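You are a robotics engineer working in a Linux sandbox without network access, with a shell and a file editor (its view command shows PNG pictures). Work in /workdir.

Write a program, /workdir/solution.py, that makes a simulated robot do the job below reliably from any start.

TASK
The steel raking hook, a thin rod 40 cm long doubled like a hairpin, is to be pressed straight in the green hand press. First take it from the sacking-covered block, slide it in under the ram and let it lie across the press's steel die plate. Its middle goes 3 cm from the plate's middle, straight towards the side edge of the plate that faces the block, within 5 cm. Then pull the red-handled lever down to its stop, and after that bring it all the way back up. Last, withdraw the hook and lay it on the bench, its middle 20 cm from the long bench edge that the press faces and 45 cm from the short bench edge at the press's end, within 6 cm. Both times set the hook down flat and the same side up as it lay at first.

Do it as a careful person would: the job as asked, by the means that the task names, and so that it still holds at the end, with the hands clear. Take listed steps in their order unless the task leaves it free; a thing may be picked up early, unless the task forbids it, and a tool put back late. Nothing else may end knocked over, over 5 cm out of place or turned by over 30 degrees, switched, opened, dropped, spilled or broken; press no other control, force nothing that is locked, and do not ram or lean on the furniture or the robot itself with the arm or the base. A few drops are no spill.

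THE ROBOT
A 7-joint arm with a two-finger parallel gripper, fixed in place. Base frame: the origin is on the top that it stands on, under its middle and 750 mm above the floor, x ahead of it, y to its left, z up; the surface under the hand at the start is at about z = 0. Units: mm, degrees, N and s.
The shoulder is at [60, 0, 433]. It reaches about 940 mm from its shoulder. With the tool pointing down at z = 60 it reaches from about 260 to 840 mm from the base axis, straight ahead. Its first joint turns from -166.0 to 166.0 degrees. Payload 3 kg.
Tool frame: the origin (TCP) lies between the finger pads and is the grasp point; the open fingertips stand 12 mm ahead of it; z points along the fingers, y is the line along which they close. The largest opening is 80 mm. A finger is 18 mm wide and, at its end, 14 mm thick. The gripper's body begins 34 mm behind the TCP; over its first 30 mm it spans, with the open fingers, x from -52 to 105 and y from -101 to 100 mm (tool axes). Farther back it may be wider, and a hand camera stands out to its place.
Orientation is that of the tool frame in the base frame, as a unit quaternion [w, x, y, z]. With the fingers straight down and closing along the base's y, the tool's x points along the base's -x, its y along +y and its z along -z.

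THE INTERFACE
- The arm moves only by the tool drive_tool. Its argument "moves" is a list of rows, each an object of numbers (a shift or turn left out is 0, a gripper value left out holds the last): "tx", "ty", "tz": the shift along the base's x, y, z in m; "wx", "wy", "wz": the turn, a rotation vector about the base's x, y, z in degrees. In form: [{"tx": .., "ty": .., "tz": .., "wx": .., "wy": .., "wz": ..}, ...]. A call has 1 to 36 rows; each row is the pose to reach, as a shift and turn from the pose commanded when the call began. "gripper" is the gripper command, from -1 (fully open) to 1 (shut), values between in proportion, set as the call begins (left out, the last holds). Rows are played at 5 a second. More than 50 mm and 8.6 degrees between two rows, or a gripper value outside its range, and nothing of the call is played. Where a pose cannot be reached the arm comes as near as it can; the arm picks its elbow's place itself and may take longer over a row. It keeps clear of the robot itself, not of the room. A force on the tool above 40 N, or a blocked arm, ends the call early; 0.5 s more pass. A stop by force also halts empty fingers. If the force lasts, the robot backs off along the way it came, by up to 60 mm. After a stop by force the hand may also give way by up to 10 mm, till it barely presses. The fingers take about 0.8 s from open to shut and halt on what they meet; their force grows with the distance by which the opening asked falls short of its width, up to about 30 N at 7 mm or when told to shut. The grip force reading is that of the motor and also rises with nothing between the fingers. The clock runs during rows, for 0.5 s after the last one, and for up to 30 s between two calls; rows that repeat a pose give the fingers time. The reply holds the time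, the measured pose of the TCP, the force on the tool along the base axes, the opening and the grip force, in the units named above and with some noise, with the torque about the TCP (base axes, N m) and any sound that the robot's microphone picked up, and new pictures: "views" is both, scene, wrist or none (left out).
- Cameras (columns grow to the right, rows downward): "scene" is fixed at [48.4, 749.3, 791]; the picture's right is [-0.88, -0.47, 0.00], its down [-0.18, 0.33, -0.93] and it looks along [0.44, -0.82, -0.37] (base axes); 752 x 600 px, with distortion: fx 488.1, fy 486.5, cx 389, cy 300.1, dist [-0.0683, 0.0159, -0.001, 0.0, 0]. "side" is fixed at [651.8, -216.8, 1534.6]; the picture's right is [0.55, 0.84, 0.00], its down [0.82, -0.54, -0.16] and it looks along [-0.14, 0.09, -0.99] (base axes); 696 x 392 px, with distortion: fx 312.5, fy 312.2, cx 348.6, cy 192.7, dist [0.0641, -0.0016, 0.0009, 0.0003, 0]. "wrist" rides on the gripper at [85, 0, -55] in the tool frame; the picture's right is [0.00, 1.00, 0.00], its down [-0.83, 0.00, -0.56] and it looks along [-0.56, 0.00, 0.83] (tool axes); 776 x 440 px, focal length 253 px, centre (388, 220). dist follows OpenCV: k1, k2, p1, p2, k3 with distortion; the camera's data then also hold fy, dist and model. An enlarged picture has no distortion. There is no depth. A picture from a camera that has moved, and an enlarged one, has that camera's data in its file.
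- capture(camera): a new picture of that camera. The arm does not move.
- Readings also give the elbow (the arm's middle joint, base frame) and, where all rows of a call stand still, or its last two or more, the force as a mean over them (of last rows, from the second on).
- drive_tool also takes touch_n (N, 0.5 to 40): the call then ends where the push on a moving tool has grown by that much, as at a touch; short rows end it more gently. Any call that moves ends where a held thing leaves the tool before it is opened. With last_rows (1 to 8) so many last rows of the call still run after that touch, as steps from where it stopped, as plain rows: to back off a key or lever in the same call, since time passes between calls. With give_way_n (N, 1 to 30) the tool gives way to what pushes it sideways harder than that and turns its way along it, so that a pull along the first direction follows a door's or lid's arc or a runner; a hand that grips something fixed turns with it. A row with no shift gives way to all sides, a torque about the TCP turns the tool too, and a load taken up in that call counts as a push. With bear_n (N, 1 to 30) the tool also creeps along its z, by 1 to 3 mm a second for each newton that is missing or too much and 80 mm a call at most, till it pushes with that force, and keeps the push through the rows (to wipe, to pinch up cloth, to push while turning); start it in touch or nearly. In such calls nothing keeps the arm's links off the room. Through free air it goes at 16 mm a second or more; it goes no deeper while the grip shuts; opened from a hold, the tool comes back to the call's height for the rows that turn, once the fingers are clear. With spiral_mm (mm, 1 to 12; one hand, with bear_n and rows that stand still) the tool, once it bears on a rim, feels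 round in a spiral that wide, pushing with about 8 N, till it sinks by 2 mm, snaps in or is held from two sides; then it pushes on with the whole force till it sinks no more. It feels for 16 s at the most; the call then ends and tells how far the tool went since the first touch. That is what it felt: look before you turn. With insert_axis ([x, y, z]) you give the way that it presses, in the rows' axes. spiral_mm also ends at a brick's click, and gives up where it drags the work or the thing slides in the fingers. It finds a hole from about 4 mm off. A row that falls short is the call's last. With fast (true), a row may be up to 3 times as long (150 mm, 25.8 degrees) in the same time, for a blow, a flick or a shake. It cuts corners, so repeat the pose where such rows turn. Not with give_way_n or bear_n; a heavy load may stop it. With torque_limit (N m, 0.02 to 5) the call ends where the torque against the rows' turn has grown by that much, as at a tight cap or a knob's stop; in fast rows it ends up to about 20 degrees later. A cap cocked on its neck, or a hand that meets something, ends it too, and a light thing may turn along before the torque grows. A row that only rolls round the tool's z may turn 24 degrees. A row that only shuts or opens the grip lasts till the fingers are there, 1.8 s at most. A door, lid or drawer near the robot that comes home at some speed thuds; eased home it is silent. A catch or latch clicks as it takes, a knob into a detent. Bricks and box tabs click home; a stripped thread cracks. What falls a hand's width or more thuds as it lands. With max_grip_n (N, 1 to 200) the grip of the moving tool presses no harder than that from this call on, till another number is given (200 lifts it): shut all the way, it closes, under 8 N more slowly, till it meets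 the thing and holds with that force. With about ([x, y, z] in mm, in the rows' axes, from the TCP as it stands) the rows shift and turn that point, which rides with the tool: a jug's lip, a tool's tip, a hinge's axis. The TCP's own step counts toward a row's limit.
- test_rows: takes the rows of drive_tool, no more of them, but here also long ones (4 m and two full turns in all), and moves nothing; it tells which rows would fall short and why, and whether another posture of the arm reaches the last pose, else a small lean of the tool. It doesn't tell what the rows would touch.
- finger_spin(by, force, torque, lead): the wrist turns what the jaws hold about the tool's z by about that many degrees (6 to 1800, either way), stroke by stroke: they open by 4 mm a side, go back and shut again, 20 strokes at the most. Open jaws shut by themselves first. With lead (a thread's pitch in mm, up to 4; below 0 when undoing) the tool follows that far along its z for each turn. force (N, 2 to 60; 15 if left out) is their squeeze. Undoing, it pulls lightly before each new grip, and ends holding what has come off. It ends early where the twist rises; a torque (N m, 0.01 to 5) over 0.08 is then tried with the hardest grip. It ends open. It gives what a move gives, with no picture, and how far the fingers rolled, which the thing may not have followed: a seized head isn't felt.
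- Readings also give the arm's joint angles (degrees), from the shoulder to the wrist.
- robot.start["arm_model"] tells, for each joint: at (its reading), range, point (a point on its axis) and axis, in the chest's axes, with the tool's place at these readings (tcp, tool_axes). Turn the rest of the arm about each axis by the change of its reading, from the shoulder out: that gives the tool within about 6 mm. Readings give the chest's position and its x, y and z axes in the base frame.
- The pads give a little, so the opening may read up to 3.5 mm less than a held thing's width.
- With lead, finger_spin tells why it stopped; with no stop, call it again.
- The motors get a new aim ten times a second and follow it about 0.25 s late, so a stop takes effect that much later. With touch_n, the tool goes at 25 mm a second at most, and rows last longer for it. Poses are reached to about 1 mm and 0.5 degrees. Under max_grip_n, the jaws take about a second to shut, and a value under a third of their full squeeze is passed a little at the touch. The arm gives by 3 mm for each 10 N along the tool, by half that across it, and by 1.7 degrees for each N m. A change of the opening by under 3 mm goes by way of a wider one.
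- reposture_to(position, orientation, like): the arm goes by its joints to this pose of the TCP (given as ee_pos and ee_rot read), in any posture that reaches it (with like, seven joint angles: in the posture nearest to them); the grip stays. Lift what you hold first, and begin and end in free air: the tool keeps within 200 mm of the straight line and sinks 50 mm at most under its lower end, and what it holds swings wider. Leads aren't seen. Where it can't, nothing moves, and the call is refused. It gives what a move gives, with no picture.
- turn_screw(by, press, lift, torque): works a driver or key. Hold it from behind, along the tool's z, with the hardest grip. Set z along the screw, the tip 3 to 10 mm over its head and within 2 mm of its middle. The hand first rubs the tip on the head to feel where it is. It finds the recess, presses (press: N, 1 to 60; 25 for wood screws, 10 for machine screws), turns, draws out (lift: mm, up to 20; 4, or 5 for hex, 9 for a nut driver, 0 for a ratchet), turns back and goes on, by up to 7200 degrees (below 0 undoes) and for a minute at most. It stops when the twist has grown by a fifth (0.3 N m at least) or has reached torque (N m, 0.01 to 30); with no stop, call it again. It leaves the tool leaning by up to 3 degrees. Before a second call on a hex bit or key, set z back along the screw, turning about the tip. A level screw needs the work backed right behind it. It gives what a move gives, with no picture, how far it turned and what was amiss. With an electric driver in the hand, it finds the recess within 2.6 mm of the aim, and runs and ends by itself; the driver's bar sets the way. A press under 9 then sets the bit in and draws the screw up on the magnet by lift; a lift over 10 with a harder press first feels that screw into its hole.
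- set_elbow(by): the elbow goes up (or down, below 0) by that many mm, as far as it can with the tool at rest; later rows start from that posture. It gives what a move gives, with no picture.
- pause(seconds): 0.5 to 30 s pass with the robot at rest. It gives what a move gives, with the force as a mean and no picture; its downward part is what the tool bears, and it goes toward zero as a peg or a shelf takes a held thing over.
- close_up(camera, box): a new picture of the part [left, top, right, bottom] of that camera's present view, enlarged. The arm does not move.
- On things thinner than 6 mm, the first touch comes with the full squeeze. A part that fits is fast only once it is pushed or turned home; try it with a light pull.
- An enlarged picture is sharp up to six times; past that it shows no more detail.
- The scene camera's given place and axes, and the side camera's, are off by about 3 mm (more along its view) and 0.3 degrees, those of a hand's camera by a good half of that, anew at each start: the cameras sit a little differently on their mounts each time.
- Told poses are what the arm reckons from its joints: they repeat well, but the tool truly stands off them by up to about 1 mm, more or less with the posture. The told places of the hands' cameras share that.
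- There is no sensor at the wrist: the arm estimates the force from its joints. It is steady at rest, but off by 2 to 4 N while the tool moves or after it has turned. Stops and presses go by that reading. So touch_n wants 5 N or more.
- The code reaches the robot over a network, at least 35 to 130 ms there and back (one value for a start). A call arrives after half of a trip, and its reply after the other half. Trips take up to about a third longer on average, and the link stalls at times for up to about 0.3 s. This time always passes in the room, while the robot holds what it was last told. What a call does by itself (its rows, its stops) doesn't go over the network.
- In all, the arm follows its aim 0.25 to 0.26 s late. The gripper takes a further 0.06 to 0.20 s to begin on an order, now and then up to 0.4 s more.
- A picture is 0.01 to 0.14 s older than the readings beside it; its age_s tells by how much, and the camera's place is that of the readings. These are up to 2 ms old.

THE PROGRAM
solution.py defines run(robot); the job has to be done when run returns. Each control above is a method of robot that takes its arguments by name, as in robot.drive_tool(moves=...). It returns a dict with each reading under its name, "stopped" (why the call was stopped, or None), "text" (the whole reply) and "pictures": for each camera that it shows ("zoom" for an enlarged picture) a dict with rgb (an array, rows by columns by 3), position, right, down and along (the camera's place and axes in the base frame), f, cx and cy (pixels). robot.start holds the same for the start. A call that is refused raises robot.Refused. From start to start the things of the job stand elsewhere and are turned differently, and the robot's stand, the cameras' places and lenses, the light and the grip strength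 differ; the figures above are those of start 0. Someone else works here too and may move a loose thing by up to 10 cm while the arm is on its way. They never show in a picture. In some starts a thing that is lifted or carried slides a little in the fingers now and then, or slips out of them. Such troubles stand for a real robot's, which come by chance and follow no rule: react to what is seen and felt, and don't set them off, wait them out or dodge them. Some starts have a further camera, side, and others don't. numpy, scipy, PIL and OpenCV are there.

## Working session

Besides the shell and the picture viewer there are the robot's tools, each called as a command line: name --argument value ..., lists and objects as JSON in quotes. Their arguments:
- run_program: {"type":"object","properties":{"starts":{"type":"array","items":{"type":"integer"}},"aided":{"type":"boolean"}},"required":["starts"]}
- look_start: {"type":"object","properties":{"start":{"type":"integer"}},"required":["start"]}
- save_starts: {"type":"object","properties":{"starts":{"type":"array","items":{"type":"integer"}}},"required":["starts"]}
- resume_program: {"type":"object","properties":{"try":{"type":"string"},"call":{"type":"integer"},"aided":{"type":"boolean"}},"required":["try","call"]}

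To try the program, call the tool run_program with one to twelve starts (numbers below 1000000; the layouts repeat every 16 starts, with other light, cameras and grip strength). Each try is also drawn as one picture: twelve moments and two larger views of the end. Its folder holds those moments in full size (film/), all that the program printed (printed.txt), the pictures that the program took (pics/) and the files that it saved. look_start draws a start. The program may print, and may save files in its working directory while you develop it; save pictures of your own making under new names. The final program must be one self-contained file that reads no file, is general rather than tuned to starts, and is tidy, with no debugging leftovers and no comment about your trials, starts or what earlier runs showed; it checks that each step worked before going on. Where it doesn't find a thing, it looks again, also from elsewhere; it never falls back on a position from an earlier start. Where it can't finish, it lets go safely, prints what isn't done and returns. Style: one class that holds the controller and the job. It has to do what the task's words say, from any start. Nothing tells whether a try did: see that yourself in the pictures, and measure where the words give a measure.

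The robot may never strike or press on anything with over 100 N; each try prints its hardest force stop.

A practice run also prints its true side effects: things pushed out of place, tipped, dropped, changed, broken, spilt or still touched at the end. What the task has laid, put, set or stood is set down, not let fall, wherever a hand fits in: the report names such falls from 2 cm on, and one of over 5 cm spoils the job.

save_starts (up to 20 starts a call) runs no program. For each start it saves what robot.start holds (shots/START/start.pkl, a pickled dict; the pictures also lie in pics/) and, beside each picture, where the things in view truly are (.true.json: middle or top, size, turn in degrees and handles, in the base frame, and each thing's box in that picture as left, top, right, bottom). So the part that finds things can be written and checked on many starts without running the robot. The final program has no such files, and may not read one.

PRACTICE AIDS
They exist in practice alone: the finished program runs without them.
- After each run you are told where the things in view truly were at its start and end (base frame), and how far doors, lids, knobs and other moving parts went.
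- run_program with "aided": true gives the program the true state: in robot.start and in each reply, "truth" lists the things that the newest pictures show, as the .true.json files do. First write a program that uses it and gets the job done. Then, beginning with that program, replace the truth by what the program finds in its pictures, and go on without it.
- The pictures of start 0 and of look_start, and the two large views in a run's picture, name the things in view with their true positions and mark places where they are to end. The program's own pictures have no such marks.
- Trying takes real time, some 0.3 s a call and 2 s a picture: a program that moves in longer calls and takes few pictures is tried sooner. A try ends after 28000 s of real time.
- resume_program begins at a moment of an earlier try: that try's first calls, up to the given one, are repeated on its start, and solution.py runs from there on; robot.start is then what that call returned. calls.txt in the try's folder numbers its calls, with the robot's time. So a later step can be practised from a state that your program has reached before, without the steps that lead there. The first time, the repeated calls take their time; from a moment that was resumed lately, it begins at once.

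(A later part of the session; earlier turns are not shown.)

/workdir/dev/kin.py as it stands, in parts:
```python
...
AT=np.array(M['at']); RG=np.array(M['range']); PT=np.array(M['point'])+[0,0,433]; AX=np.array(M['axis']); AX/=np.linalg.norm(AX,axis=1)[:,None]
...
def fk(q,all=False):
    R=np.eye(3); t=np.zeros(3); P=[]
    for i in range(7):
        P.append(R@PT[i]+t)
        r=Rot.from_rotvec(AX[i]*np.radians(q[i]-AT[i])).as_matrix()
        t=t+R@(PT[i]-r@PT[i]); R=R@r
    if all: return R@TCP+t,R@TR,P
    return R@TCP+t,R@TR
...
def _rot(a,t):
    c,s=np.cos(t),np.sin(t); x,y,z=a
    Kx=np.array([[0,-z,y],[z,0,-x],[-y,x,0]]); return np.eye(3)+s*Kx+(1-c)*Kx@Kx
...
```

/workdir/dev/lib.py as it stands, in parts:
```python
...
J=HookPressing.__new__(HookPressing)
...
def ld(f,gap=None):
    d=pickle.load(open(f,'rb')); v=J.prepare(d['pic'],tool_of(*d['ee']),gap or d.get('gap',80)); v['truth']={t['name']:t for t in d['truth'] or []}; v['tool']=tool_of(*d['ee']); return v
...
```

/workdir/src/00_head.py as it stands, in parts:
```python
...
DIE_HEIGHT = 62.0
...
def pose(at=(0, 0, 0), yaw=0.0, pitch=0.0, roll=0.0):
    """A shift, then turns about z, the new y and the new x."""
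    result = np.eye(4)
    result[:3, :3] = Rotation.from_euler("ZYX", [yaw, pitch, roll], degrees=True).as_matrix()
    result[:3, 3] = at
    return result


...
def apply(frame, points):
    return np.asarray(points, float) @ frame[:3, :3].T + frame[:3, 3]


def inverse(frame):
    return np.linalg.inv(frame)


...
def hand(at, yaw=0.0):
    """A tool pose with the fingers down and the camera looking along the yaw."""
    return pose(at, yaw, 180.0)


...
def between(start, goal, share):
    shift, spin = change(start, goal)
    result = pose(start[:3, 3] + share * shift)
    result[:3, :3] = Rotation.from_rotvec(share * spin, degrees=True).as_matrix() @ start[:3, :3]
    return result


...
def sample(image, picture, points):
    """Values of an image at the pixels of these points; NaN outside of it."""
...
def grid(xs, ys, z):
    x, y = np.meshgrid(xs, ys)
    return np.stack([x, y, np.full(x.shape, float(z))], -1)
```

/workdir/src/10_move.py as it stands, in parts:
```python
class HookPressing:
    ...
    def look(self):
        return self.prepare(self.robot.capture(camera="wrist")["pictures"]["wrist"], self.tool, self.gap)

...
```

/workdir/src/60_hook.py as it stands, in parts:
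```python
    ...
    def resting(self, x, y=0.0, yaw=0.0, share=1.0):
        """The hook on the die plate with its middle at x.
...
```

```bash
cd /workdir && for s in 25 30; do cut -c1-200 runs/015_start$s/trace.txt | head -12; echo; done; cut -c1-220 runs/015_start24/trace.txt | sed -n '/^fetch/,$p' | head -52; echo; cut -c1-200 runs/015_start31/trace.txt | sed -n '/find_bench_goal/,/find_hook/p'; grep -n "passed its limit" runs/015_start31/trace.txt | cut -c1-200
```

```text
   press_guess [ 787. -244.   62.  -48.    0.    0.] 0.78 
   #1 drive 3.9 [582.3, -184.8, 774.4] gap 80.0 0.1 F [0.6, 0.8, -1.5] el 681 [-17  26  -5  26   3 128  -4]  
let_go
   #2 drive 4.7 [581.3, -185.5, 775.3] gap 60.0 0.0 F [0.4, 1.8, -2.1] el 682 [-18  26  -5  27   3 128  -4]  
   press_guess [ 787. -244.   62.  -48.    0.    0.] 0.78 
   #3 drive 7.6 [582.3, -184.2, 774.4] gap 60.0 0.0 F [0.9, 1.0, -1.6] el 676 [-18  27  -5  24   3 129  -4]  
let_go
   #4 drive 8.4 [580.8, -183.9, 775.8] gap 60.0 0.1 F [-0.7, 2.3, -1.4] el 681 [-18  26  -5  26   3 128  -4]  

   press_guess [ 797. -240.   62.  -43.    0.    0.] 0.65 
   #1 drive 4.7 [496.6, -71.3, 851.9] gap 80.1 0.1 F [1.1, 0.0, 1.8] el 715 [  0  16 -19  26   8 139  -1]  
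let_go
   #2 drive 6.0 [493.1, -66.7, 854.9] gap 60.1 0.1 F [0.2, -1.2, 1.3] el 718 [  1  15 -18  26   7 139  -1]  
   #3 drive 7.6 [488.8, -62.5, 857.2] gap 60.1 0.0 F [0.8, -0.1, 0.5] el 724 [  2  13 -18  30   6 138   0]  
   #4 drive 9.3 [484.8, -57.9, 859.9] gap 60.1 0.1 F [1.0, -0.3, 0.6] el 726 [  3  12 -17  30   5 138   0]  
   press_guess [ 797. -240.   62.  -43.    0.    0.] 0.65 
   #5 drive 12.0 [487.1, -61.0, 859.6] gap 60.1 0.0 F [0.5, -0.2, 2.4] el 717 [  1  15 -17  24   7 140   0]  
let_go
   #6 drive 12.9 [481.1, -54.8, 863.0] gap 60.1 0.1 F [1.3, -0.6, 1.2] el 725 [  3  12 -17  29   5 139   0]  
   #7 drive 14.5 [474.3, -49.0, 866.4] gap 60.1 0.1 F [1.5, -0.9, 0.6] el 719 [  2  15 -17  24   7 142   0]  
   #8 drive 16.1 [468.0, -43.0, 869.5] gap 60.1 0.1 F [1.3, -1.0, 0.6] el 731 [  5  10 -16  31   4 139   1]  

fetch
take
   #22 drive 38.0 [473.7, 168.4, 268.0] gap 60.1 0.0 F [2.6, 0.9, 0.9] el 753 [ 22  -3   0 154  14  19  56]  
   #23 drive 38.8 [473.0, 168.5, 269.5] gap 60.1 0.1 F [-0.2, 1.0, -0.8] el 753 [ 23  -3   0 154  15  19  55]  
   v12 look
   #25 drive 41.8 [472.2, 167.9, 215.1] gap 60.1 0.1 F [-0.6, -1.3, 1.6] el 738 [ 22   6   2 154  23  10  47]  
   #26 drive 45.0 [471.8, 168.3, 191.6] gap 60.1 0.1 F [0.0, 0.6, 0.1] el 728 [ 20  11   6 153  29   6  42] stopped in row 11: the force on the tool changed by as much  
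   #27 drive 45.8 [471.7, 168.2, 191.4] gap 60.2 1.0 F [-0.6, 2.1, 4.0] el 728 [ 20  11   6 153  30   6  42]  
   #28 drive 46.7 [471.6, 167.4, 192.4] gap 60.1 0.1 F [0.1, 0.2, 0.1] el 728 [ 20  11   5 153  29   7  42]  
   #29 drive 49.3 [472.6, 167.9, 194.3] gap 32.1 28.1 F [-0.9, -0.6, 1.8] el 729 [ 20  10   5 153  29   7  43]  
   #30 drive 50.6 [471.8, 167.8, 223.2] gap 32.1 28.0 F [-0.4, -0.5, -2.2] el 741 [ 23   5   2 154  22  12  48]  
watch_held
   v13 look
   held [ 3.1  0.9 -9.  -0.6 -0.8  0.1] at [475.8 167.6 214.6 -46.1  -0.1  11.5] ([479.0, 167.0, 217.0], -44.0, 12)
   #32 drive 52.1 [473.3, 168.4, 229.1] gap 32.1 28.0 F [-0.5, 1.5, -4.5] el 740 [ 25   5  -3 148   2  28  66]  
   #33 drive 57.4 [579.3, -265.6, 100.6] gap 32.1 27.8 F [-0.6, 0.2, -1.2] el 620 [-11  41 -15 116  22  27   2]  
rest_on_die
watch_held
   v14 look
   held [ 3.   1.1 -9.  -0.6  0.3  0.1] at [ 582.1 -266.8   91.5  -44.9    1.     0.1] ([586.0, -266.0, 94.0], -43.0, 1)
   #35 drive 59.8 [700.1, -144.8, 101.0] gap 32.1 27.4 F [-1.3, -2.1, -4.0] el 580 [  1  49 -15  99  19  34  20]  
watch_held
   v15 look
   held [ 3.   0.8 -9.  -0.7  0.2  0.1] at [ 702.8 -146.3   92.   -44.8    0.     0.1] ([706.0, -146.0, 94.0], -43.0, 0)
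   #37 drive 62.3 [698.1, -144.6, 71.7] gap 32.1 27.9 F [-2.8, 0.0, -0.6] el 563 [  8  53 -18 106  19  13  23]  
   #38 drive 64.1 [698.7, -144.7, 57.7] gap 32.1 27.8 F [1.7, 0.9, -2.4] el 552 [  7  55 -17 104  20  12  23]  
   #39 drive 66.2 [698.7, -144.6, 57.7] gap 60.1 0.0 F [1.3, 0.0, -2.7] el 551 [  8  55 -18 104  20  12  24]  
find_hook
   #40 drive 67.8 [697.7, -145.0, 250.0] gap 60.1 0.0 F [2.6, 0.2, -3.2] el 668 [ 17  31 -30 113  12  28  27]  
   #41 drive 69.5 [675.1, -13.4, 250.6] gap 60.1 0.1 F [2.3, -1.1, -2.4] el 680 [ 24  27 -27 113  18  43  46]  
   v16 look
   spot_hook [ 1.7  1.3  4.6  0.2  0.3 -0.4] 0.97 ([706.0, -146.0, 51.0], -43.0, 15)
   #43 drive 72.7 [569.5, -119.7, 253.7] gap 60.1 0.0 F [1.4, 0.4, -1.3] el 724 [ 15  13 -28 132  11  36  10]  
   v17 look
   spot_hook [ 0.2 -1.2  3.3  0.2 -0.2 -0.2] 0.91 ([706.0, -146.0, 51.0], -43.0, 15)
   merge_hook [ 703.9 -147.    54.2  -44.6  -14.5    0.3] 0.91 ([706.0, -146.0, 51.0], -43.0, 15)
slide_in
take
   #45 drive 75.7 [633.3, -77.4, 221.3] gap 60.1 0.0 F [0.6, 0.1, -0.9] el 691 [ 26  25 -31 129   8  19  36]  
   #46 drive 81.2 [633.7, -77.7, 101.7] gap 60.1 0.1 F [-0.5, 0.5, 0.0] el 621 [ 16  41 -19 124  15   7  32]  
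   v18 look
   #48 drive 84.2 [633.3, -77.8, 54.7] gap 60.1 0.0 F [2.0, 1.6, 3.4] el 586 [ 13  48 -16 121  16   3  32] stopped in row 2: the arm was blocked (forearm on something  
let_go
   #49 drive 85.9 [633.3, -77.8, 54.8] gap 60.1 0.0 F [2.1, 1.4, 3.2] el 586 [ 13  48 -16 121  16   3  32]  
   #50 drive 87.8 [632.8, -77.7, 269.4] gap 60.1 0.0 F [1.8, 0.1, -1.4] el 712 [ 30  18 -37 130   3  24  38]  
find_hook
   #51 drive 89.4 [675.4, -12.5, 254.5] gap 60.1 0.1 F [2.4, -0.2, 0.0] el 680 [ 26  28 -28 112  18  45  46]  
   v19 look
   spot_hook [ 0.6  0.3  0.8 -0.2  0.4 -0.4] 0.94 ([706.0, -146.0, 51.0], -43.0, 15)
   #53 drive 92.1 [569.4, -119.7, 255.3] gap 60.1 0.1 F [1.7, -1.1, -0.9] el 724 [ 17  13 -30 133  11  36   9]  
   v20 look
   spot_hook [-0.3 -1.3  1.7  0.3 -0.2 -0.1] 0.83 ([706.0, -146.0, 51.0], -43.0, 15)

find_bench_goal
   #11 drive 17.6 [482.9, -254.8, 462.7] gap 80.1 0.0 F [1.6, 1.0, 0.7] el 759 [-34 -11   2 126   1  64  33]  
   v07 look
   #13 drive 19.8 [518.8, -474.4, 391.7] gap 80.1 0.1 F [1.1, 1.0, 1.4] el 697 [-41  21  -6  95   2  63  12]  
   v08 look
   bench_edge (array([-0., -1.]), np.float64(394.0))
   bench_edge (array([ 1., -0.]), np.float64(408.0))
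   goal [ 634.  -352.4    3.   -44.7    0.     0. ]
find_hook
175:   #115 drive 245.5 [630.6, -351.3, 12.6] gap 59.8 0.0 F [-0.5, 0.4, -0.5] el 497 [-51  65  20  87 -36  33  33] stopped in row 1: the force on the tool passed its limit at  
```

View /workdir/runs/015_start24/film.png

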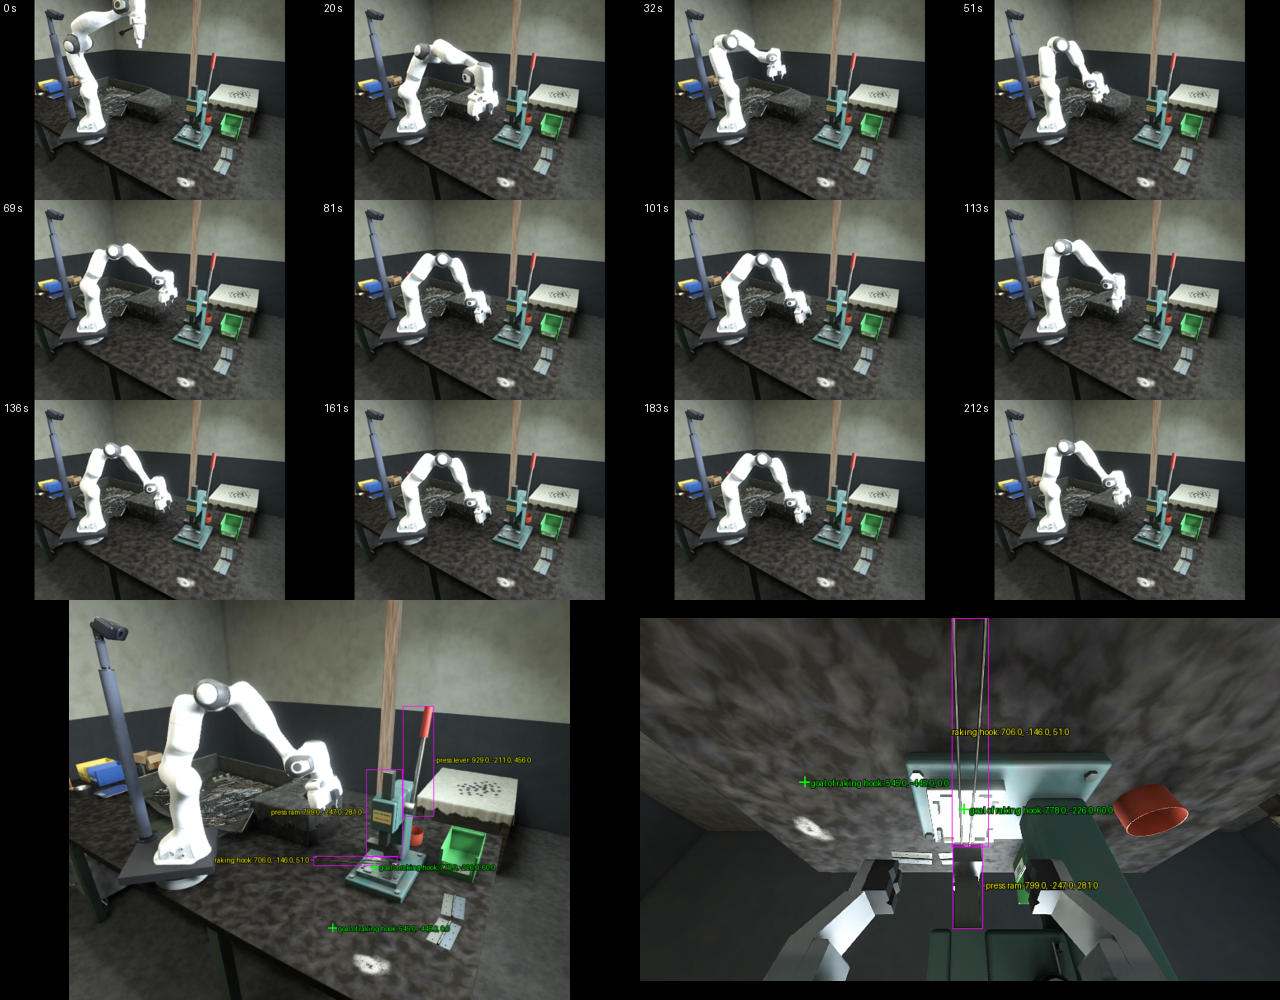

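```bash
cd /workdir && cat dev/kin.py | head -50; grep -h "blocked" runs/015_start2[46]/trace.txt | cut -c1-130; grep -A8 "^slide_in" runs/015_start31/trace.txt runs/013_start17/trace.txt | cut -c1-150 | grep drive; python - <<'E'
import sys; sys.path.insert(0,'dev')
from lib import *
P=pose((799,-247,0),-45)
ims=[]
for s in (24,26,31):
    v=ld(f'runs/015_start{s}/v09.pkl')
    g=apply(P,grid(np.arange(-900,-200,1.5),np.arange(600,-150,-1.5),185))
    im=np.nan_to_num(sample(v['rgb'].astype(np.float32),v,g))
    im=np.clip((im/255)**0.6*255,0,255).astype(np.uint8)[:,:,::-1].copy()
    for u in range(-900,-200,100): cv2.line(im,(int((u+900)/1.5),0),(int((u+900)/1.5),8),(0,255,0)); cv2.putText(im,str(u),(int((u+900)/1.5),20),0,0.35,(0,255,0))
    for b in range(-100,600,100): cv2.line(im,(0,int((600-b)/1.5)),(8,int((600-b)/1.5)),(0,255,0)); cv2.putText(im,str(b),(10,int((600-b)/1.5)),0,0.35,(0,255,0))
    ims.append(im)
cv2.imwrite('pics/m.png',np.hstack(ims))
E
```

```text
import numpy as np, pickle
from scipy.spatial.transform import Rotation as Rot
from scipy.optimize import least_squares
S=pickle.load(open('/workdir/shots/0/start.pkl','rb')); M=S['arm_model']
AT=np.array(M['at']); RG=np.array(M['range']); PT=np.array(M['point'])+[0,0,433]; AX=np.array(M['axis']); AX/=np.linalg.norm(AX,axis=1)[:,None]
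TCP=np.array(M['tcp'])+[0,0,433]; TR=np.array(M['tool_axes']).T
def fk(q,all=False):
    R=np.eye(3); t=np.zeros(3); P=[]
    for i in range(7):
        P.append(R@PT[i]+t)
        r=Rot.from_rotvec(AX[i]*np.radians(q[i]-AT[i])).as_matrix()
        t=t+R@(PT[i]-r@PT[i]); R=R@r
    if all: return R@TCP+t,R@TR,P
    return R@TCP+t,R@TR
def ik(p,R,q0,w=0.01):
    def f(q):
        a,b=fk(q); return np.r_[a-p,200*Rot.from_matrix(b@R.T).as_rotvec(),w*(q-q0)]
    r=least_squares(f,np.clip(q0,RG[:,0]+1,RG[:,1]-1),bounds=(RG[:,0],RG[:,1]))
    return r.x,np.linalg.norm(r.fun[:6])
def _rot(a,t):
    c,s=np.cos(t),np.sin(t); x,y,z=a
    Kx=np.array([[0,-z,y],[z,0,-x],[-y,x,0]]); return np.eye(3)+s*Kx+(1-c)*Kx@Kx
def fkj(q):
    R=np.eye(3); t=np.zeros(3); P=[];A=[]
    for i in range(7):
        P.append(R@PT[i]+t); A.append(R@AX[i])
        r=_rot(AX[i],np.radians(q[i]-AT[i])); t=t+R@(PT[i]-r@PT[i]); R=R@r
    p=R@TCP+t; P=np.array(P);A=np.array(A)
    return p,R@TR,np.vstack([np.cross(A,p-P).T,200*A.T]),P
def dls(p,R,q,n=15):
    q=np.array(q,float)
    for _ in range(n):
        a,b,J,_P=fkj(q); E=R@b.T
        e=np.r_[p-a,200*Rot.from_matrix(E).as_rotvec()]
        if np.linalg.norm(e)<0.3: break
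        d=np.degrees(J.T@np.linalg.solve(J@J.T+25*np.eye(6),e)); m=abs(d).max()
        q=np.clip(q+d*min(1,20/m),RG[:,0],RG[:,1])
    return q,np.linalg.norm(e),np.linalg.svd(J)[1][-1]
   #48 drive 84.2 [633.3, -77.8, 54.7] gap 60.1 0.0 F [2.0, 1.6, 3.4] el 586 [ 13  48 -16 121  16   3  32] stopped in row 2: the a
   #58 drive 104.5 [628.1, -82.5, 62.3] gap 60.1 0.0 F [0.8, 1.6, -1.6] el 594 [ 12  46 -15 122  15   3  31] stopped in row 2: the
   #68 drive 124.5 [633.9, -77.5, 53.1] gap 60.1 0.1 F [1.3, 0.4, 0.1] el 585 [ 12  48 -15 120  14   3  33] stopped in row 2: the 
   #78 drive 144.9 [627.7, -83.0, 61.5] gap 60.1 0.0 F [-0.7, 1.0, -2.5] el 594 [ 12  46 -15 122  14   2  32] stopped in row 2: th
   #89 drive 166.1 [628.8, -82.6, 61.7] gap 60.1 0.2 F [-0.5, -0.2, -2.0] el 594 [ 11  46 -15 122  13   2  33] stopped in row 2: t
   #100 drive 187.6 [628.1, -83.1, 59.0] gap 60.1 0.1 F [-0.2, 2.0, -2.6] el 593 [ 11  46 -15 122  12   2  34] stopped in row 3: t
   #111 drive 208.6 [625.8, -84.6, 55.7] gap 60.1 0.0 F [1.3, 0.6, -0.7] el 591 [ 10  47 -15 122  11   1  35] stopped in row 3: th
   #52 drive 89.9 [635.5, -79.3, 48.0] gap 59.8 0.0 F [-0.4, -0.3, 0.3] el 486 [-130  -71  131  112   88   32  -11] stopped in row
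   #63 drive 110.9 [635.1, -78.7, 48.1] gap 59.8 0.1 F [0.4, 0.2, 0.1] el 486 [-130  -71  131  112   88   32  -11] stopped in row 
   #74 drive 131.3 [635.1, -77.5, 49.5] gap 59.8 0.1 F [-0.7, 0.0, -0.8] el 487 [-130  -71  130  112   87   32  -10] stopped in ro
   #85 drive 152.3 [634.3, -78.9, 47.1] gap 59.8 0.0 F [-0.8, 0.6, 0.7] el 487 [-130  -71  131  112   88   32  -11] stopped in row
   #96 drive 173.4 [635.6, -77.6, 50.3] gap 59.8 0.1 F [-0.6, 0.0, 0.1] el 487 [-130  -71  130  112   88   31  -10] stopped in row
   #107 drive 194.4 [635.2, -78.1, 48.8] gap 59.8 0.1 F [0.8, -0.3, -0.8] el 487 [-130  -71  131  112   88   32  -10] stopped in r
   #118 drive 214.7 [634.6, -77.7, 49.9] gap 59.8 0.0 F [0.0, 0.6, -0.1] el 487 [-130  -71  130  112   87   32  -10] stopped in ro
runs/015_start31/trace.txt-   #46 drive 72.5 [633.9, -79.7, 217.7] gap 59.5 0.0 F [2.2, 1.3, -0.9] el 693 [-28  23  19 127 -40  24  70]  
runs/015_start31/trace.txt-   #47 drive 77.7 [632.4, -79.4, 102.1] gap 59.5 0.0 F [-0.4, -1.0, 0.4] el 627 [-19  39   7 120 -55  14  84]  
runs/015_start31/trace.txt-   #49 drive 80.4 [633.5, -78.8, 49.6] gap 59.5 0.2 F [-0.2, 0.0, -0.8] el 589 [-14  47   2 115 -58  10  89]  
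runs/015_start31/trace.txt-   #50 drive 81.9 [633.7, -79.7, 31.4] gap 59.5 0.0 F [-0.5, 1.6, -0.2] el 575 [-12  50   0 113 -60   9  91]  
runs/015_start31/trace.txt-   #51 drive 84.3 [633.8, -79.7, 31.3] gap 36.8 30.5 F [0.0, 1.2, -0.6] el 575 [-12  50   0 113 -59  10  90]  
runs/015_start31/trace.txt-   #52 drive 86.8 [630.5, -76.8, 72.6] gap 36.8 30.6 F [1.0, 1.2, -0.2] el 593 [-34  47  24 114 -40  27  64]  
runs/013_start17/trace.txt-   #63 drive 95.7 [632.3, -80.1, 218.8] gap 59.9 0.0 F [0.7, -1.9, -2.7] el 695 [ 16  23 -23 130  -3  18  44]  
runs/013_start17/trace.txt-   #64 drive 101.0 [631.6, -82.0, 102.1] gap 59.9 0.2 F [-0.6, 0.4, 1.3] el 626 [ 10  40 -16 125   1   6  42]  
runs/013_start17/trace.txt-   #66 drive 103.7 [631.6, -81.4, 50.0] gap 59.9 0.0 F [-2.4, 0.6, 0.3] el 586 [  9  48 -14 121   2   2  43]  
runs/013_start17/trace.txt-   #67 drive 105.2 [631.8, -81.3, 31.6] gap 59.9 0.1 F [2.3, 0.3, 0.1] el 571 [  8  51 -14 119   2   1  43]  
runs/013_start17/trace.txt-   #68 drive 108.3 [631.5, -80.5, 32.1] gap 37.0 20.8 F [3.0, 0.5, 0.1] el 571 [  9  51 -14 119   3   1  43]  
runs/013_start17/trace.txt-   #69 drive 110.9 [629.7, -80.0, 72.0] gap 37.0 21.2 F [2.1, 1.0, 0.5] el 609 [ -6  43  -2 117   4  20  34]  
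```

View /workdir/pics/m.png

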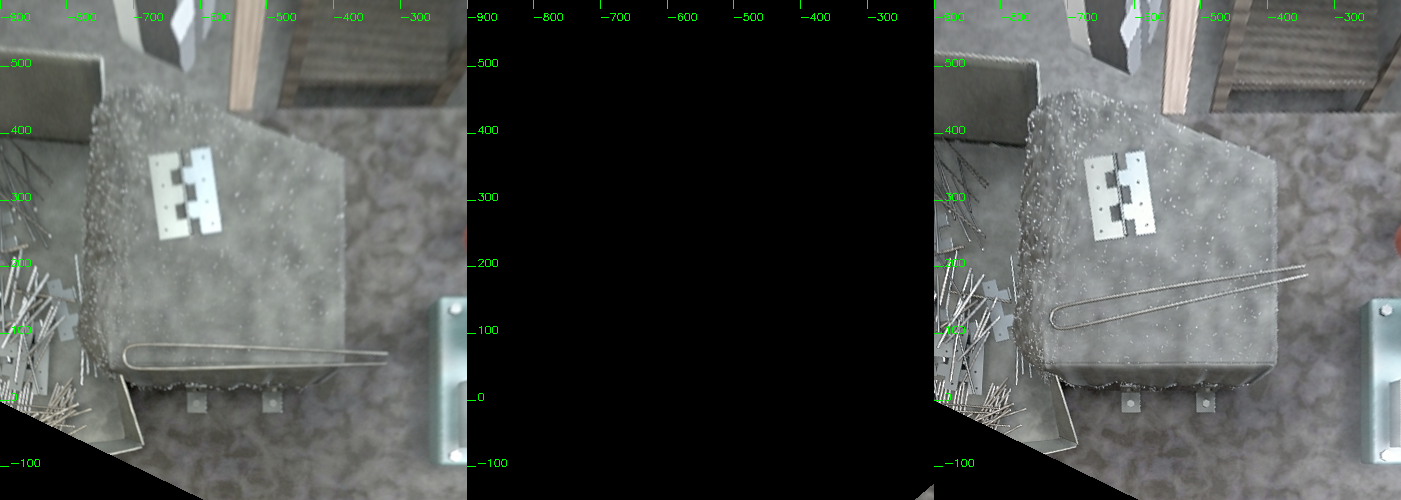

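```bash
cd /workdir && cut -c1-170 runs/015_start26/trace.txt | head -30; cat > dev/clr.py <<'E'
import sys; sys.path.insert(0,'/workdir/dev')
from lib import *
from kin import fk,ik,fkj,_rot,AX,AT,PT,RG
P=pose((799,-247,0),-45)
def frames(q):
    R=np.eye(3); t=np.zeros(3); Pp=[];A=[]
    for i in range(7):
        Pp.append(R@PT[i]+t); A.append(R@AX[i])
        r=_rot(AX[i],np.radians(q[i]-AT[i])); t=t+R@(PT[i]-r@PT[i]); R=R@r
    return np.array(Pp),np.array(A)
def dist(p):
    u=apply(inverse(P),p); lo=np.array([-740,55,0]); hi=np.array([-385,400,185])
    return np.linalg.norm(np.maximum(np.maximum(lo-u,u-hi),0),axis=-1)
def clear(q):
    Pp,A=frames(q); W=Pp[5]
    caps=[W+A[5]*s-A[4]*b for s in np.linspace(-40,85,6) for b in (0,)]+[W+A[5]*85-A[4]*b for b in (40,80)]
    return dist(np.array(caps)).min()-46, apply(inverse(P),W), apply(inverse(P),W+A[5]*85)
if __name__=='__main__':
  for name,q in [('blk',[13,48,-16,121,16,3,32]),('blk',[12,46,-15,122,15,3,31]),('blk',[10,47,-15,122,11,1,35]),('blk26',[-130,-71,131,112,88,32,-11]),('ok17',[8,51,-14,119,2,1,43]),('ok20',[5,50,-13,119,-11,1,54]),('ok31',[-12,50,0,113,-60,9,91])]:
    print(name,fk(q)[0],clear(q))
E
python dev/clr.py
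```

```text
   press_guess [ 807. -240.   62.  -44.    0.    0.] 0.68 
   #1 drive 5.1 [594.8, -176.8, 739.9] gap 79.9 0.1 F [-0.6, 0.1, 0.6] el 720 [-36  14  24  54  -7 113   1]  
   v01 look
   press_guess [ 790. -243.   62.  -47.    0.    0.] 0.68 
   #3 drive 10.2 [465.3, -175.0, 451.2] gap 79.9 0.1 F [-0.4, 0.3, 0.8] el 756 [-48 -21  22 136   9  64  -8]  
   v02 look
   #5 drive 12.7 [551.3, -217.8, 292.3] gap 79.9 0.1 F [-0.8, -0.1, 0.2] el 731 [-45  10  22 129  -6  42 -11]  
   v03 look
   v04 zoom
   #8 drive 15.3 [630.3, -76.4, 292.3] gap 79.9 0.1 F [-0.2, 0.5, 1.7] el 716 [-32  16  24 121  -9  44  44]  
   v05 look
   v06 zoom
   fit_die [ 795.  -245.8   67.2  -44.9   -0.     0. ] 0.39 
   fit_die [ 801.  -246.    63.3  -45.    -0.     0. ] 0.68 
find_bench_goal
   #11 drive 18.5 [482.5, -253.1, 462.2] gap 79.9 0.0 F [-0.2, 1.3, 1.2] el 759 [-44 -11  12 126   2  65  32]  
   v07 look
   #13 drive 20.9 [519.4, -472.8, 392.5] gap 79.9 0.2 F [-0.6, 0.3, 1.9] el 698 [-52  21   7  96  -3  63  16]  
   v08 look
   bench_edge (array([-0.2, -1. ]), np.float64(400.0))
   bench_edge (array([ 1., -0.]), np.float64(416.0))
   #15 drive 23.6 [411.4, -422.1, 321.2] gap 79.9 0.0 F [-0.4, 0.8, 2.3] el 734 [-55   8   5 125  -1  47  -4]  
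   v09 look
   bench_edge (array([ 0., -1.]), np.float64(518.0))
   bench_edge (array([ 1., -0.]), np.float64(416.0))
   goal [ 550.  -445.3    3.   -45.     0.     0. ]
find_hook
   #17 drive 26.4 [411.6, -422.3, 540.7] gap 79.9 0.1 F [0.8, -0.1, 1.3] el 752 [-54  -2   3 105   0  78  -5]  
   #18 drive 30.0 [394.7, 135.6, 559.1] gap 79.9 0.0 F [0.2, -1.3, -0.5] el 709 [-22 -44  31 133  21  87 -18]  
   v10 look
blk [628.5  -80.16  52.31] (np.float64(2.7938334086959102), array([-361.87,  -47.39,  234.99]), array([-405.65,   24.49,  223.08]))
blk [630.61 -75.78  63.57] (np.float64(12.834021860808406), array([-362.52,  -47.18,  245.77]), array([-406.9 ,   24.57,  235.35]))
blk [628.85 -92.21  57.86] (np.float64(16.105450941970354), array([-354.15,  -61.77,  238.22]), array([-400.88,    8.12,  225.74]))
blk26 [630.51 -76.68  42.56] (np.float64(-2.9081676622307455), array([-373.47,   17.02,  222.6 ]), array([-358.62,  100.63,  226.37]))
ok17 [629.43 -89.35  29.46] (np.float64(14.313835479900817), array([-345.77,  -65.69,  214.48]), array([-401.79,   -3.65,  199.06]))
ok20 [631.38 -88.    33.41] (np.float64(36.150558333214235), array([-334.26,  -75.68,  220.7 ]), array([-400.29,  -25.14,  203.08]))
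ok31 [633.43 -73.6   29.11] (np.float64(97.22951900941237), array([-289.41,  -82.99,  229.82]), array([-371.59,  -85.69,  208.29]))
```

```bash
cd /workdir && grep -E "drive|^[a-z]" runs/015_start26/trace.txt | sed -n 8,36p | sed -E 's/gap.*el/el/' | cut -c1-130; cat > dev/clr2.py <<'E'
from clr import *
J.press=pose((799,-247,62),-45)
def swivel(T,q3,q0):
    from scipy.optimize import least_squares
    def f(q):
        a,b=fk(q); return np.r_[a-T[:3,3],200*Rotation.from_matrix(b@T[:3,:3].T).as_rotvec(),5*(q[2]-q3)]
    r=least_squares(f,q0); return r.x,np.linalg.norm(r.fun)
lean=J.resting(-140)@hand((-100,0,6))
vert=hand(lean[:3,3],-45)
half=between(lean,vert,.5)
for name,T in (('lean',lean),('half',half),('vert',vert),('bal',J.resting(-140)@hand((-3,0,6)))):
    q=np.array([13,48,-16,121,16,3,32.])
    for q3 in (-25,-20,-15,-10,-5,0,10,20,30):
        q,e=swivel(T,q3,q); c=clear(q)
        print(name,q.round(),round(e,1),'clear',round(c[0]),'elbow',frames(q)[0][3].round())
E
cd dev; python clr2.py
```

```text
   #15 drive 23.6 [411.4, -422.1, 321.2] el 734 [-55   8   5 125  -1  47  -4]  
find_hook
   #17 drive 26.4 [411.6, -422.3, 540.7] el 752 [-54  -2   3 105   0  78  -5]  
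   #18 drive 30.0 [394.7, 135.6, 559.1] el 709 [-22 -44  31 133  21  87 -18]  
   #20 drive 35.4 [485.6, 330.7, 386.6] el 686 [-59 -37  87 122  41  67  60]  
   #22 drive 38.3 [395.1, 210.7, 389.1] el 694 [-29 -43  57 147  39  66  25]  
fetch
take
   #24 drive 41.9 [530.1, 199.2, 268.1] el 703 [-85 -27 108 133  37  44  35]  
   #25 drive 42.7 [529.6, 201.3, 268.3] el 703 [-84 -27 108 133  37  44  35]  
   #27 drive 45.8 [529.3, 200.1, 214.0] el 678 [-94 -32 120 133  46  39  29]  
   #28 drive 48.2 [529.2, 200.2, 197.4] el 669 [-96 -34 123 132  49  38  28] stopped in row 9: the force on the tool changed by as
   #29 drive 49.4 [529.3, 200.4, 197.4] el 669 [-96 -34 122 132  49  38  28] stopped in row 3: the force on the tool changed by as
   #30 drive 50.3 [529.3, 200.4, 197.5] el 669 [-96 -34 122 132  49  38  28]  
   #31 drive 52.9 [529.2, 200.2, 197.4] el 669 [-96 -34 122 132  49  38  28]  
   #32 drive 54.2 [528.8, 199.8, 227.6] el 684 [-91 -31 116 133  45  41  30]  
watch_held
   #34 drive 55.2 [529.2, 199.9, 228.1] el 684 [-92 -31 117 133  45  41  30]  
   #35 drive 60.9 [578.6, -266.0, 100.0] el 540 [-154  -62  127  111   70   48  -23]  
rest_on_die
watch_held
   #37 drive 63.4 [699.2, -145.6, 101.8] el 500 [-146  -70  125   95   69   54   -3]  
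watch_held
   #39 drive 65.8 [697.5, -145.3, 71.3] el 474 [-141  -74  128  100   80   36   -8]  
   #40 drive 67.8 [697.6, -144.3, 59.7] el 466 [-142  -75  129   99   80   35   -8] stopped in row 6: the force on the tool change
   #41 drive 68.7 [697.7, -144.3, 59.6] el 466 [-142  -75  129   99   80   35   -8]  
   #42 drive 71.1 [697.5, -144.2, 59.6] el 466 [-141  -75  129   99   80   35   -8]  
find_hook
   #43 drive 72.8 [697.3, -145.1, 250.0] el 568 [-130  -60  111  109   66   48   -3]  
lean [ 27.  57. -25. 113.  61.   9.  -1.] 0.0 clear -18 elbow [348. 106. 544.]
lean [ 21.  54. -20. 115.  49.   6.   7.] 0.0 clear -23 elbow [352.  82. 554.]
lean [ 13.  52. -15. 118.  24.   2.  26.] 0.0 clear -21 elbow [354.  48. 566.]
lean [ -0.  50. -10. 117. -34.   3.  72.] 0.0 clear 69 elbow [353. -16. 576.]
lean [ -7.  49.  -5. 115. -50.   6.  84.] 0.0 clear 91 elbow [350. -43. 577.]
lean [-13.  49.  -0. 114. -59.   9.  91.] 0.0 clear 101 elbow [347. -64. 576.]
lean [-23.  50.  10. 112. -72.  15.  97.] 0.0 clear 112 elbow [ 338. -100.  572.]
lean [-32.  53.  20. 111. -80.  22. 100.] 0.0 clear 116 elbow [ 327. -135.  563.]
lean [-42.  56.  30. 111. -88.  29. 102.] 0.0 clear 118 elbow [ 314. -170.  549.]
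half [ 24.  55. -25. 112.  53.  18.   3.] 0.0 clear 4 elbow [350.  89. 553.]
half [ 18.  53. -20. 114.  44.  15.   9.] 0.0 clear -1 elbow [353.  67. 562.]
half [ 12.  51. -15. 115.  32.  12.  17.] 0.0 clear -5 elbow [354.  42. 569.]
half [  5.  50. -10. 116.  15.  10.  29.] 0.0 clear -2 elbow [354.  13. 576.]
half [ -2.  49.  -5. 117.  -5.   9.  45.] 0.0 clear 21 elbow [351. -20. 579.]
half [-10.  49.  -0. 116. -24.  10.  58.] 0.0 clear 47 elbow [348. -50. 579.]
half [-22.  50.  10. 113. -47.  15.  74.] 0.0 clear 78 elbow [339. -97. 574.]
half [-32.  53.  20. 111. -61.  22.  82.] 0.0 clear 93 elbow [ 327. -135.  563.]
half [-42.  57.  30. 110. -72.  29.  87.] 0.0 clear 102 elbow [ 313. -171.  548.]
vert [ 21.  54. -25. 110.  49.  27.   5.] 0.0 clear 29 elbow [353.  74. 556.]
vert [ 16.  53. -20. 111.  41.  24.   9.] 0.0 clear 26 elbow [355.  53. 564.]
vert [ 10.  51. -15. 112.  33.  22.  15.] 0.0 clear 22 elbow [355.  31. 570.]
vert [  4.  50. -10. 112.  23.  20.  21.] 0.0 clear 19 elbow [354.   8. 575.]
vert [ -2.  49.  -5. 113.  12.  18.  29.] 0.0 clear 19 elbow [352. -15. 578.]
vert [ -8.  49.  -0. 113.   0.  18.  37.] 0.0 clear 26 elbow [349. -40. 579.]
vert [-20.  50.  10. 112. -23.  20.  53.] 0.0 clear 50 elbow [341. -88. 575.]
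vert [-31.  53.  20. 111. -41.  24.  65.] 0.0 clear 71 elbow [ 329. -131.  564.]
vert [-41.  57.  30. 109. -56.  30.  73.] 0.0 clear 87 elbow [ 315. -170.  547.]
bal [ 16.  58. -25. 102.  40.  16.  10.] 0.0 clear 56 elbow [366.  49. 538.]
bal [ 10.  56. -20. 104.  28.  13.  18.] 0.0 clear 48 elbow [365.  26. 547.]
bal [  4.  54. -15. 105.  13.  11.  29.] 0.0 clear 43 elbow [363.   0. 554.]
bal [ -2.  53. -10. 105.  -4.  11.  41.] 0.0 clear 50 elbow [360. -27. 560.]
bal [ -9.  52.  -5. 104. -20.  12.  52.] 0.0 clear 65 elbow [355. -53. 562.]
bal [-15.  52.   0. 103. -32.  14.  61.] 0.0 clear 80 elbow [351. -75. 561.]
bal [-25.  53.  10. 101. -50.  19.  72.] 0.0 clear 102 elbow [ 340. -113.  556.]
bal [-34.  56.  20. 100. -62.  24.  78.] 0.0 clear 115 elbow [ 329. -146.  547.]
bal [-42.  59.  30.  99. -73.  31.  82.] 0.0 clear 123 elbow [ 316. -177.  533.]
```

```bash
cd /workdir && python - <<'E'
import sys; sys.path.insert(0,'dev')
from lib import *
P=pose((799,-247,0),-45)
rows=[]
for s in (31,26):
    ims=[]
    for k in (7,8):
        v=ld(f'runs/015_start{s}/v{k:02d}.pkl')
        g=apply(P,grid(np.arange(-400,700,2.2),np.arange(100,-900,-2.2),0))
        im=np.nan_to_num(sample(v['rgb'].astype(np.float32),v,g))
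        im=np.clip((im/255)**0.6*255,0,255).astype(np.uint8)[:,:,::-1].copy()
        for u in range(-400,700,100): cv2.putText(im,str(u),(int((u+400)/2.2),12),0,0.35,(0,255,0))
        for b in range(-800,100,100): cv2.putText(im,'- '+str(b),(0,int((100-b)/2.2)+4),0,0.35,(0,255,0))
        ims.append(im)
    ims.append(cv2.resize(v['rgb'][:,:,::-1],(600,ims[0].shape[0])))
    rows.append(np.hstack(ims))
cv2.imwrite('pics/m.png',np.vstack(rows))
E
```

```text
(no output)
```

View /workdir/pics/m.png

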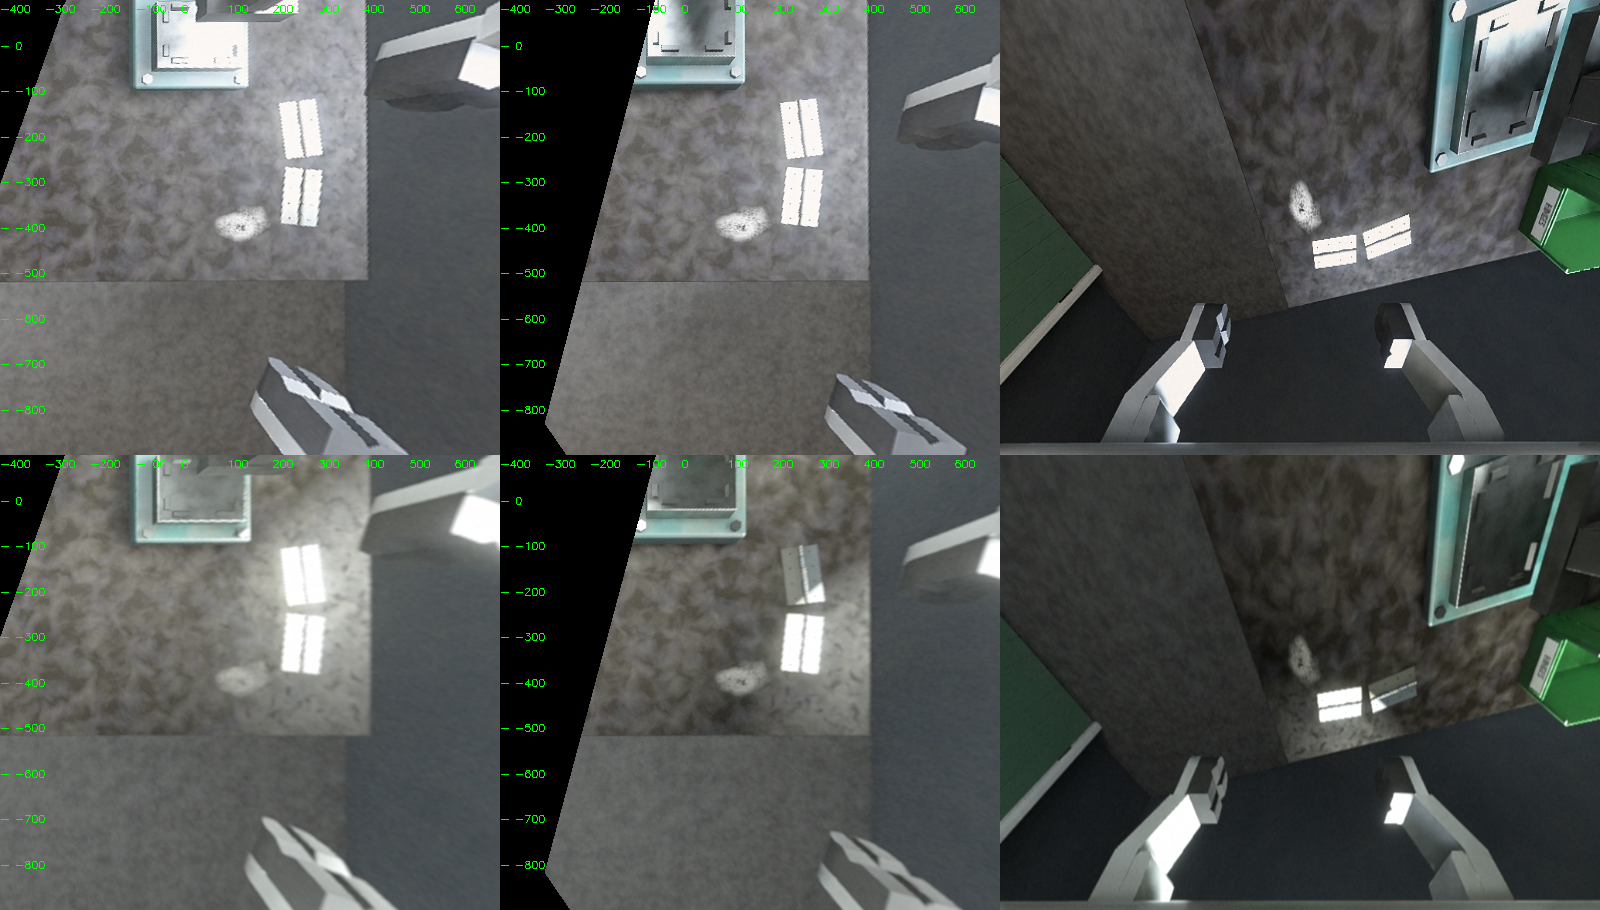

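```bash
cd /workdir && cat > dev/e7.py <<'E'
import sys; sys.path.insert(0,'/workdir/dev')
from lib import *
import glob,re
import matplotlib; matplotlib.use('Agg'); import matplotlib.pyplot as plt
E
python -c "import matplotlib" ; cat > dev/e7.py <<'E'
import sys; sys.path.insert(0,'/workdir/dev')
from lib import *
import glob,re
J.press=pose((799,-247,62),-45)
def prof(views,outward,span):
    distances = np.arange(200.0, 900, 2.0)
    frame = pose((0, 0, -DIE_HEIGHT), outward)
    plan = apply(J.press @ frame, grid(distances, np.arange(*span, 2.0), 0))
    gr=[]
    for v in views:
        s=sample(v['grey'],v,plan)
        d=cv2.GaussianBlur(s,(9,9),1.8)-cv2.blur(s,(15,15))
        gr.append(np.tanh(np.nan_to_num(d)/0.02))
    a,b=gr
    c=(a*b).mean(0)/np.sqrt((a*a).mean(0)*(b*b).mean(0)+1e-4)
    return distances,c
for d in sorted(glob.glob('/workdir/runs/01[135]_start*')):
    t=open(d+'/trace.txt').read()
    m=re.search(r'find_bench_goal.*?(v\d\d) look.*?(v\d\d) look',t,re.S)
    if not m: continue
    views=[ld(f'{d}/{k}.pkl') for k in m.groups()]
    for o,sp in ((-90,(-100,300)),(0,(-440,-140))):
        D,c=prof(views,o,sp)
        print(d[-11:],o,D[np.cumsum(c-0.3).argmax()],' '.join('%3d'%(100*x) for x in c[:300].reshape(-1,10).mean(1)))
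E
python dev/e7.py
```

```text
011_start17 -90 534.0  91  89  89  92  88  90  87  84  86  94  92  85  85  91  90  87  62  -6  11  13  12  18  -6 -18   0   6  10   9 -17   6
011_start17 0 422.0  86  88  85  87  82  87  82  79  88  84  77   6  -8  -6   7 -13  11  13   5  23  -7   6  -1  -3  -2   2   1   0  -3   1
011_start18 -90 524.0  93  95  96  95  96  96  95  94  96  95  97  93  93  94  92  79  17   4   0   8   2  -5  -4  -9 -12  -4 -10   1 -11   0
011_start18 0 424.0  94  95  95  96  94  95  93  90  92  84  75  30   0   0  -5   0  -5   3  -1  -5   2  -9  -7  -2   8  -9  22  -3 -13  18
011_start19 -90 528.0  93  93  95  94  96  96  94  96  96  96  97  96  95  95  95  84  38  -2 -14   6   9  -3  -8 -14 -23  -7 -10   5 -13   5
011_start19 0 424.0  95  95  93  94  89  93  93  89  95  78  42  32   5  23   5  -6  16  -9   0   0 -17 -11  12  11   2   6 -20  10  15  20
011_start20 -90 534.0  94  96  95  94  94  94  94  92  97  98  98  96  98  97  95  95  69  -6   3  10   9   7  -3 -18  -7  -4   7   0  -4  -4
011_start20 0 428.0  96  97  91  80  93  88  90  91  95  91  69  30 -13   8  10  -1 -15  -8 -13   1   5   0 -11 -23  -3   3   6  -4  -2   7
011_start21 -90 526.0  89  86  91  91  94  92  94  94  92  93  94  92  92  91  91  84  24  -4  -4  13  14  -2  -4 -12 -14 -10  -3   3 -12   2
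011_start21 0 418.0  87  91  90  89  87  88  86  89  88  78  70  15  -7   9  24  -3 -12   2  -6  11   5 -12   6 -28   4  -8  11  25  12  16
011_start22 -90 534.0  87  89  90  93  95  94  94  89  93  94  95  94  95  96  96  93  63  -7  -2   3  10   7  -6 -18  -5  -7  12 -12  -6 -11
011_start22 0 414.0  87  88  91  93  92  93  88  87  91  74  39  12  -7  -7  16  10  -6 -12  17 -15   6 -10  -4  20   4  23 -17  -1  -1 -19
011_start23 -90 524.0  93  91  94  95  95  96  95  96  95  97  97  96  97  94  94  84  21   4   2   7  17   2   1 -14 -11 -13  -1   5 -19   5
011_start23 0 422.0  93  94  94  95  92  94  95  89  91  83  78  26  11  15  -6 -20 -11   0 -17   3 -12  -1   8 -10  27  13  10   7   2 -25
011_start24 -90 532.0  82  88  88  87  91  89  85  87  89  90  90  88  89  91  89  86  47 -11   5  16  14  10   2 -16 -15   0  -2   2  -9   1
011_start24 0 432.0  86  87  82  88  71  71  73  69  86  81  50  58   8   9   2  -6 -11  -4 -11  21  -1   4  16   4   5  -1  23  10  -2   0
013_start17 -90 534.0  92  88  87  90  88  91  88  84  87  94  94  87  88  90  91  89  61  -2   3   2  16  16  -5 -20   2   2  12   3 -18  -2
013_start17 0 424.0  89  86  85  88  82  85  81  81  87  77  74  -6 -11 -21   0   4   8   8  15  14  -2  -3 -22  10   0  -1  -6  13   8 -25
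013_start20 -90 534.0  91  91  91  88  89  89  87  88  89  94  94  92  95  94  91  90  68  -6   9  12   5  12  -2 -20  -6  -2  13  -3  -3  -5
013_start20 0 428.0  94  85  82  65  87  75  79  83  91  85  70  34  -4  21   5   4  -8  -9   3  -3  -3   3  -3 -13   3   0   4 -14   0   1
015_start24 -90 532.0  81  86  87  88  91  89  89  89  89  90  90  88  87  90  89  85  47  -9   7  17  12  18   2 -15 -14   5   5   6 -10  11
015_start24 0 432.0  85  87  82  90  70  71  76  72  85  79  51  59   7   2  -1  -4 -12 -15  -8  -3  -6  22   0   7  -2 -11  -7 -10  24  14
015_start26 -90 528.0  67  67  64  75  84  83  77  77  89  93  91  90  92  87  79  53  19   2   6  13   4  -5  -5  -9 -16  -5  -2  11 -15   3
015_start26 0 430.0  64  85  68  54  75  80  83  86  88  92  83  50  -8 -14 -25   2  12 -10   7  -7  24  26  23   3   5 -21   5 -13  20  25
015_start31 -90 532.0  83  87  89  90  94  91  94  91  93  93  94  92  94  93  92  83  30  11   0  -8   5   6  -1 -21  -4  -3   3   4 -14   2
015_start31 0 420.0  88  85  85  92  88  82  83  86  84  68  65  15  20   2   8 -10   7   9   5  -8  14   6   0 -13 -16  -6 -19  11   2  14Traceback (most recent call last):
  File "<string>", line 1, in <module>
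    import matplotlib
ModuleNotFoundError: No module named 'matplotlib'
```

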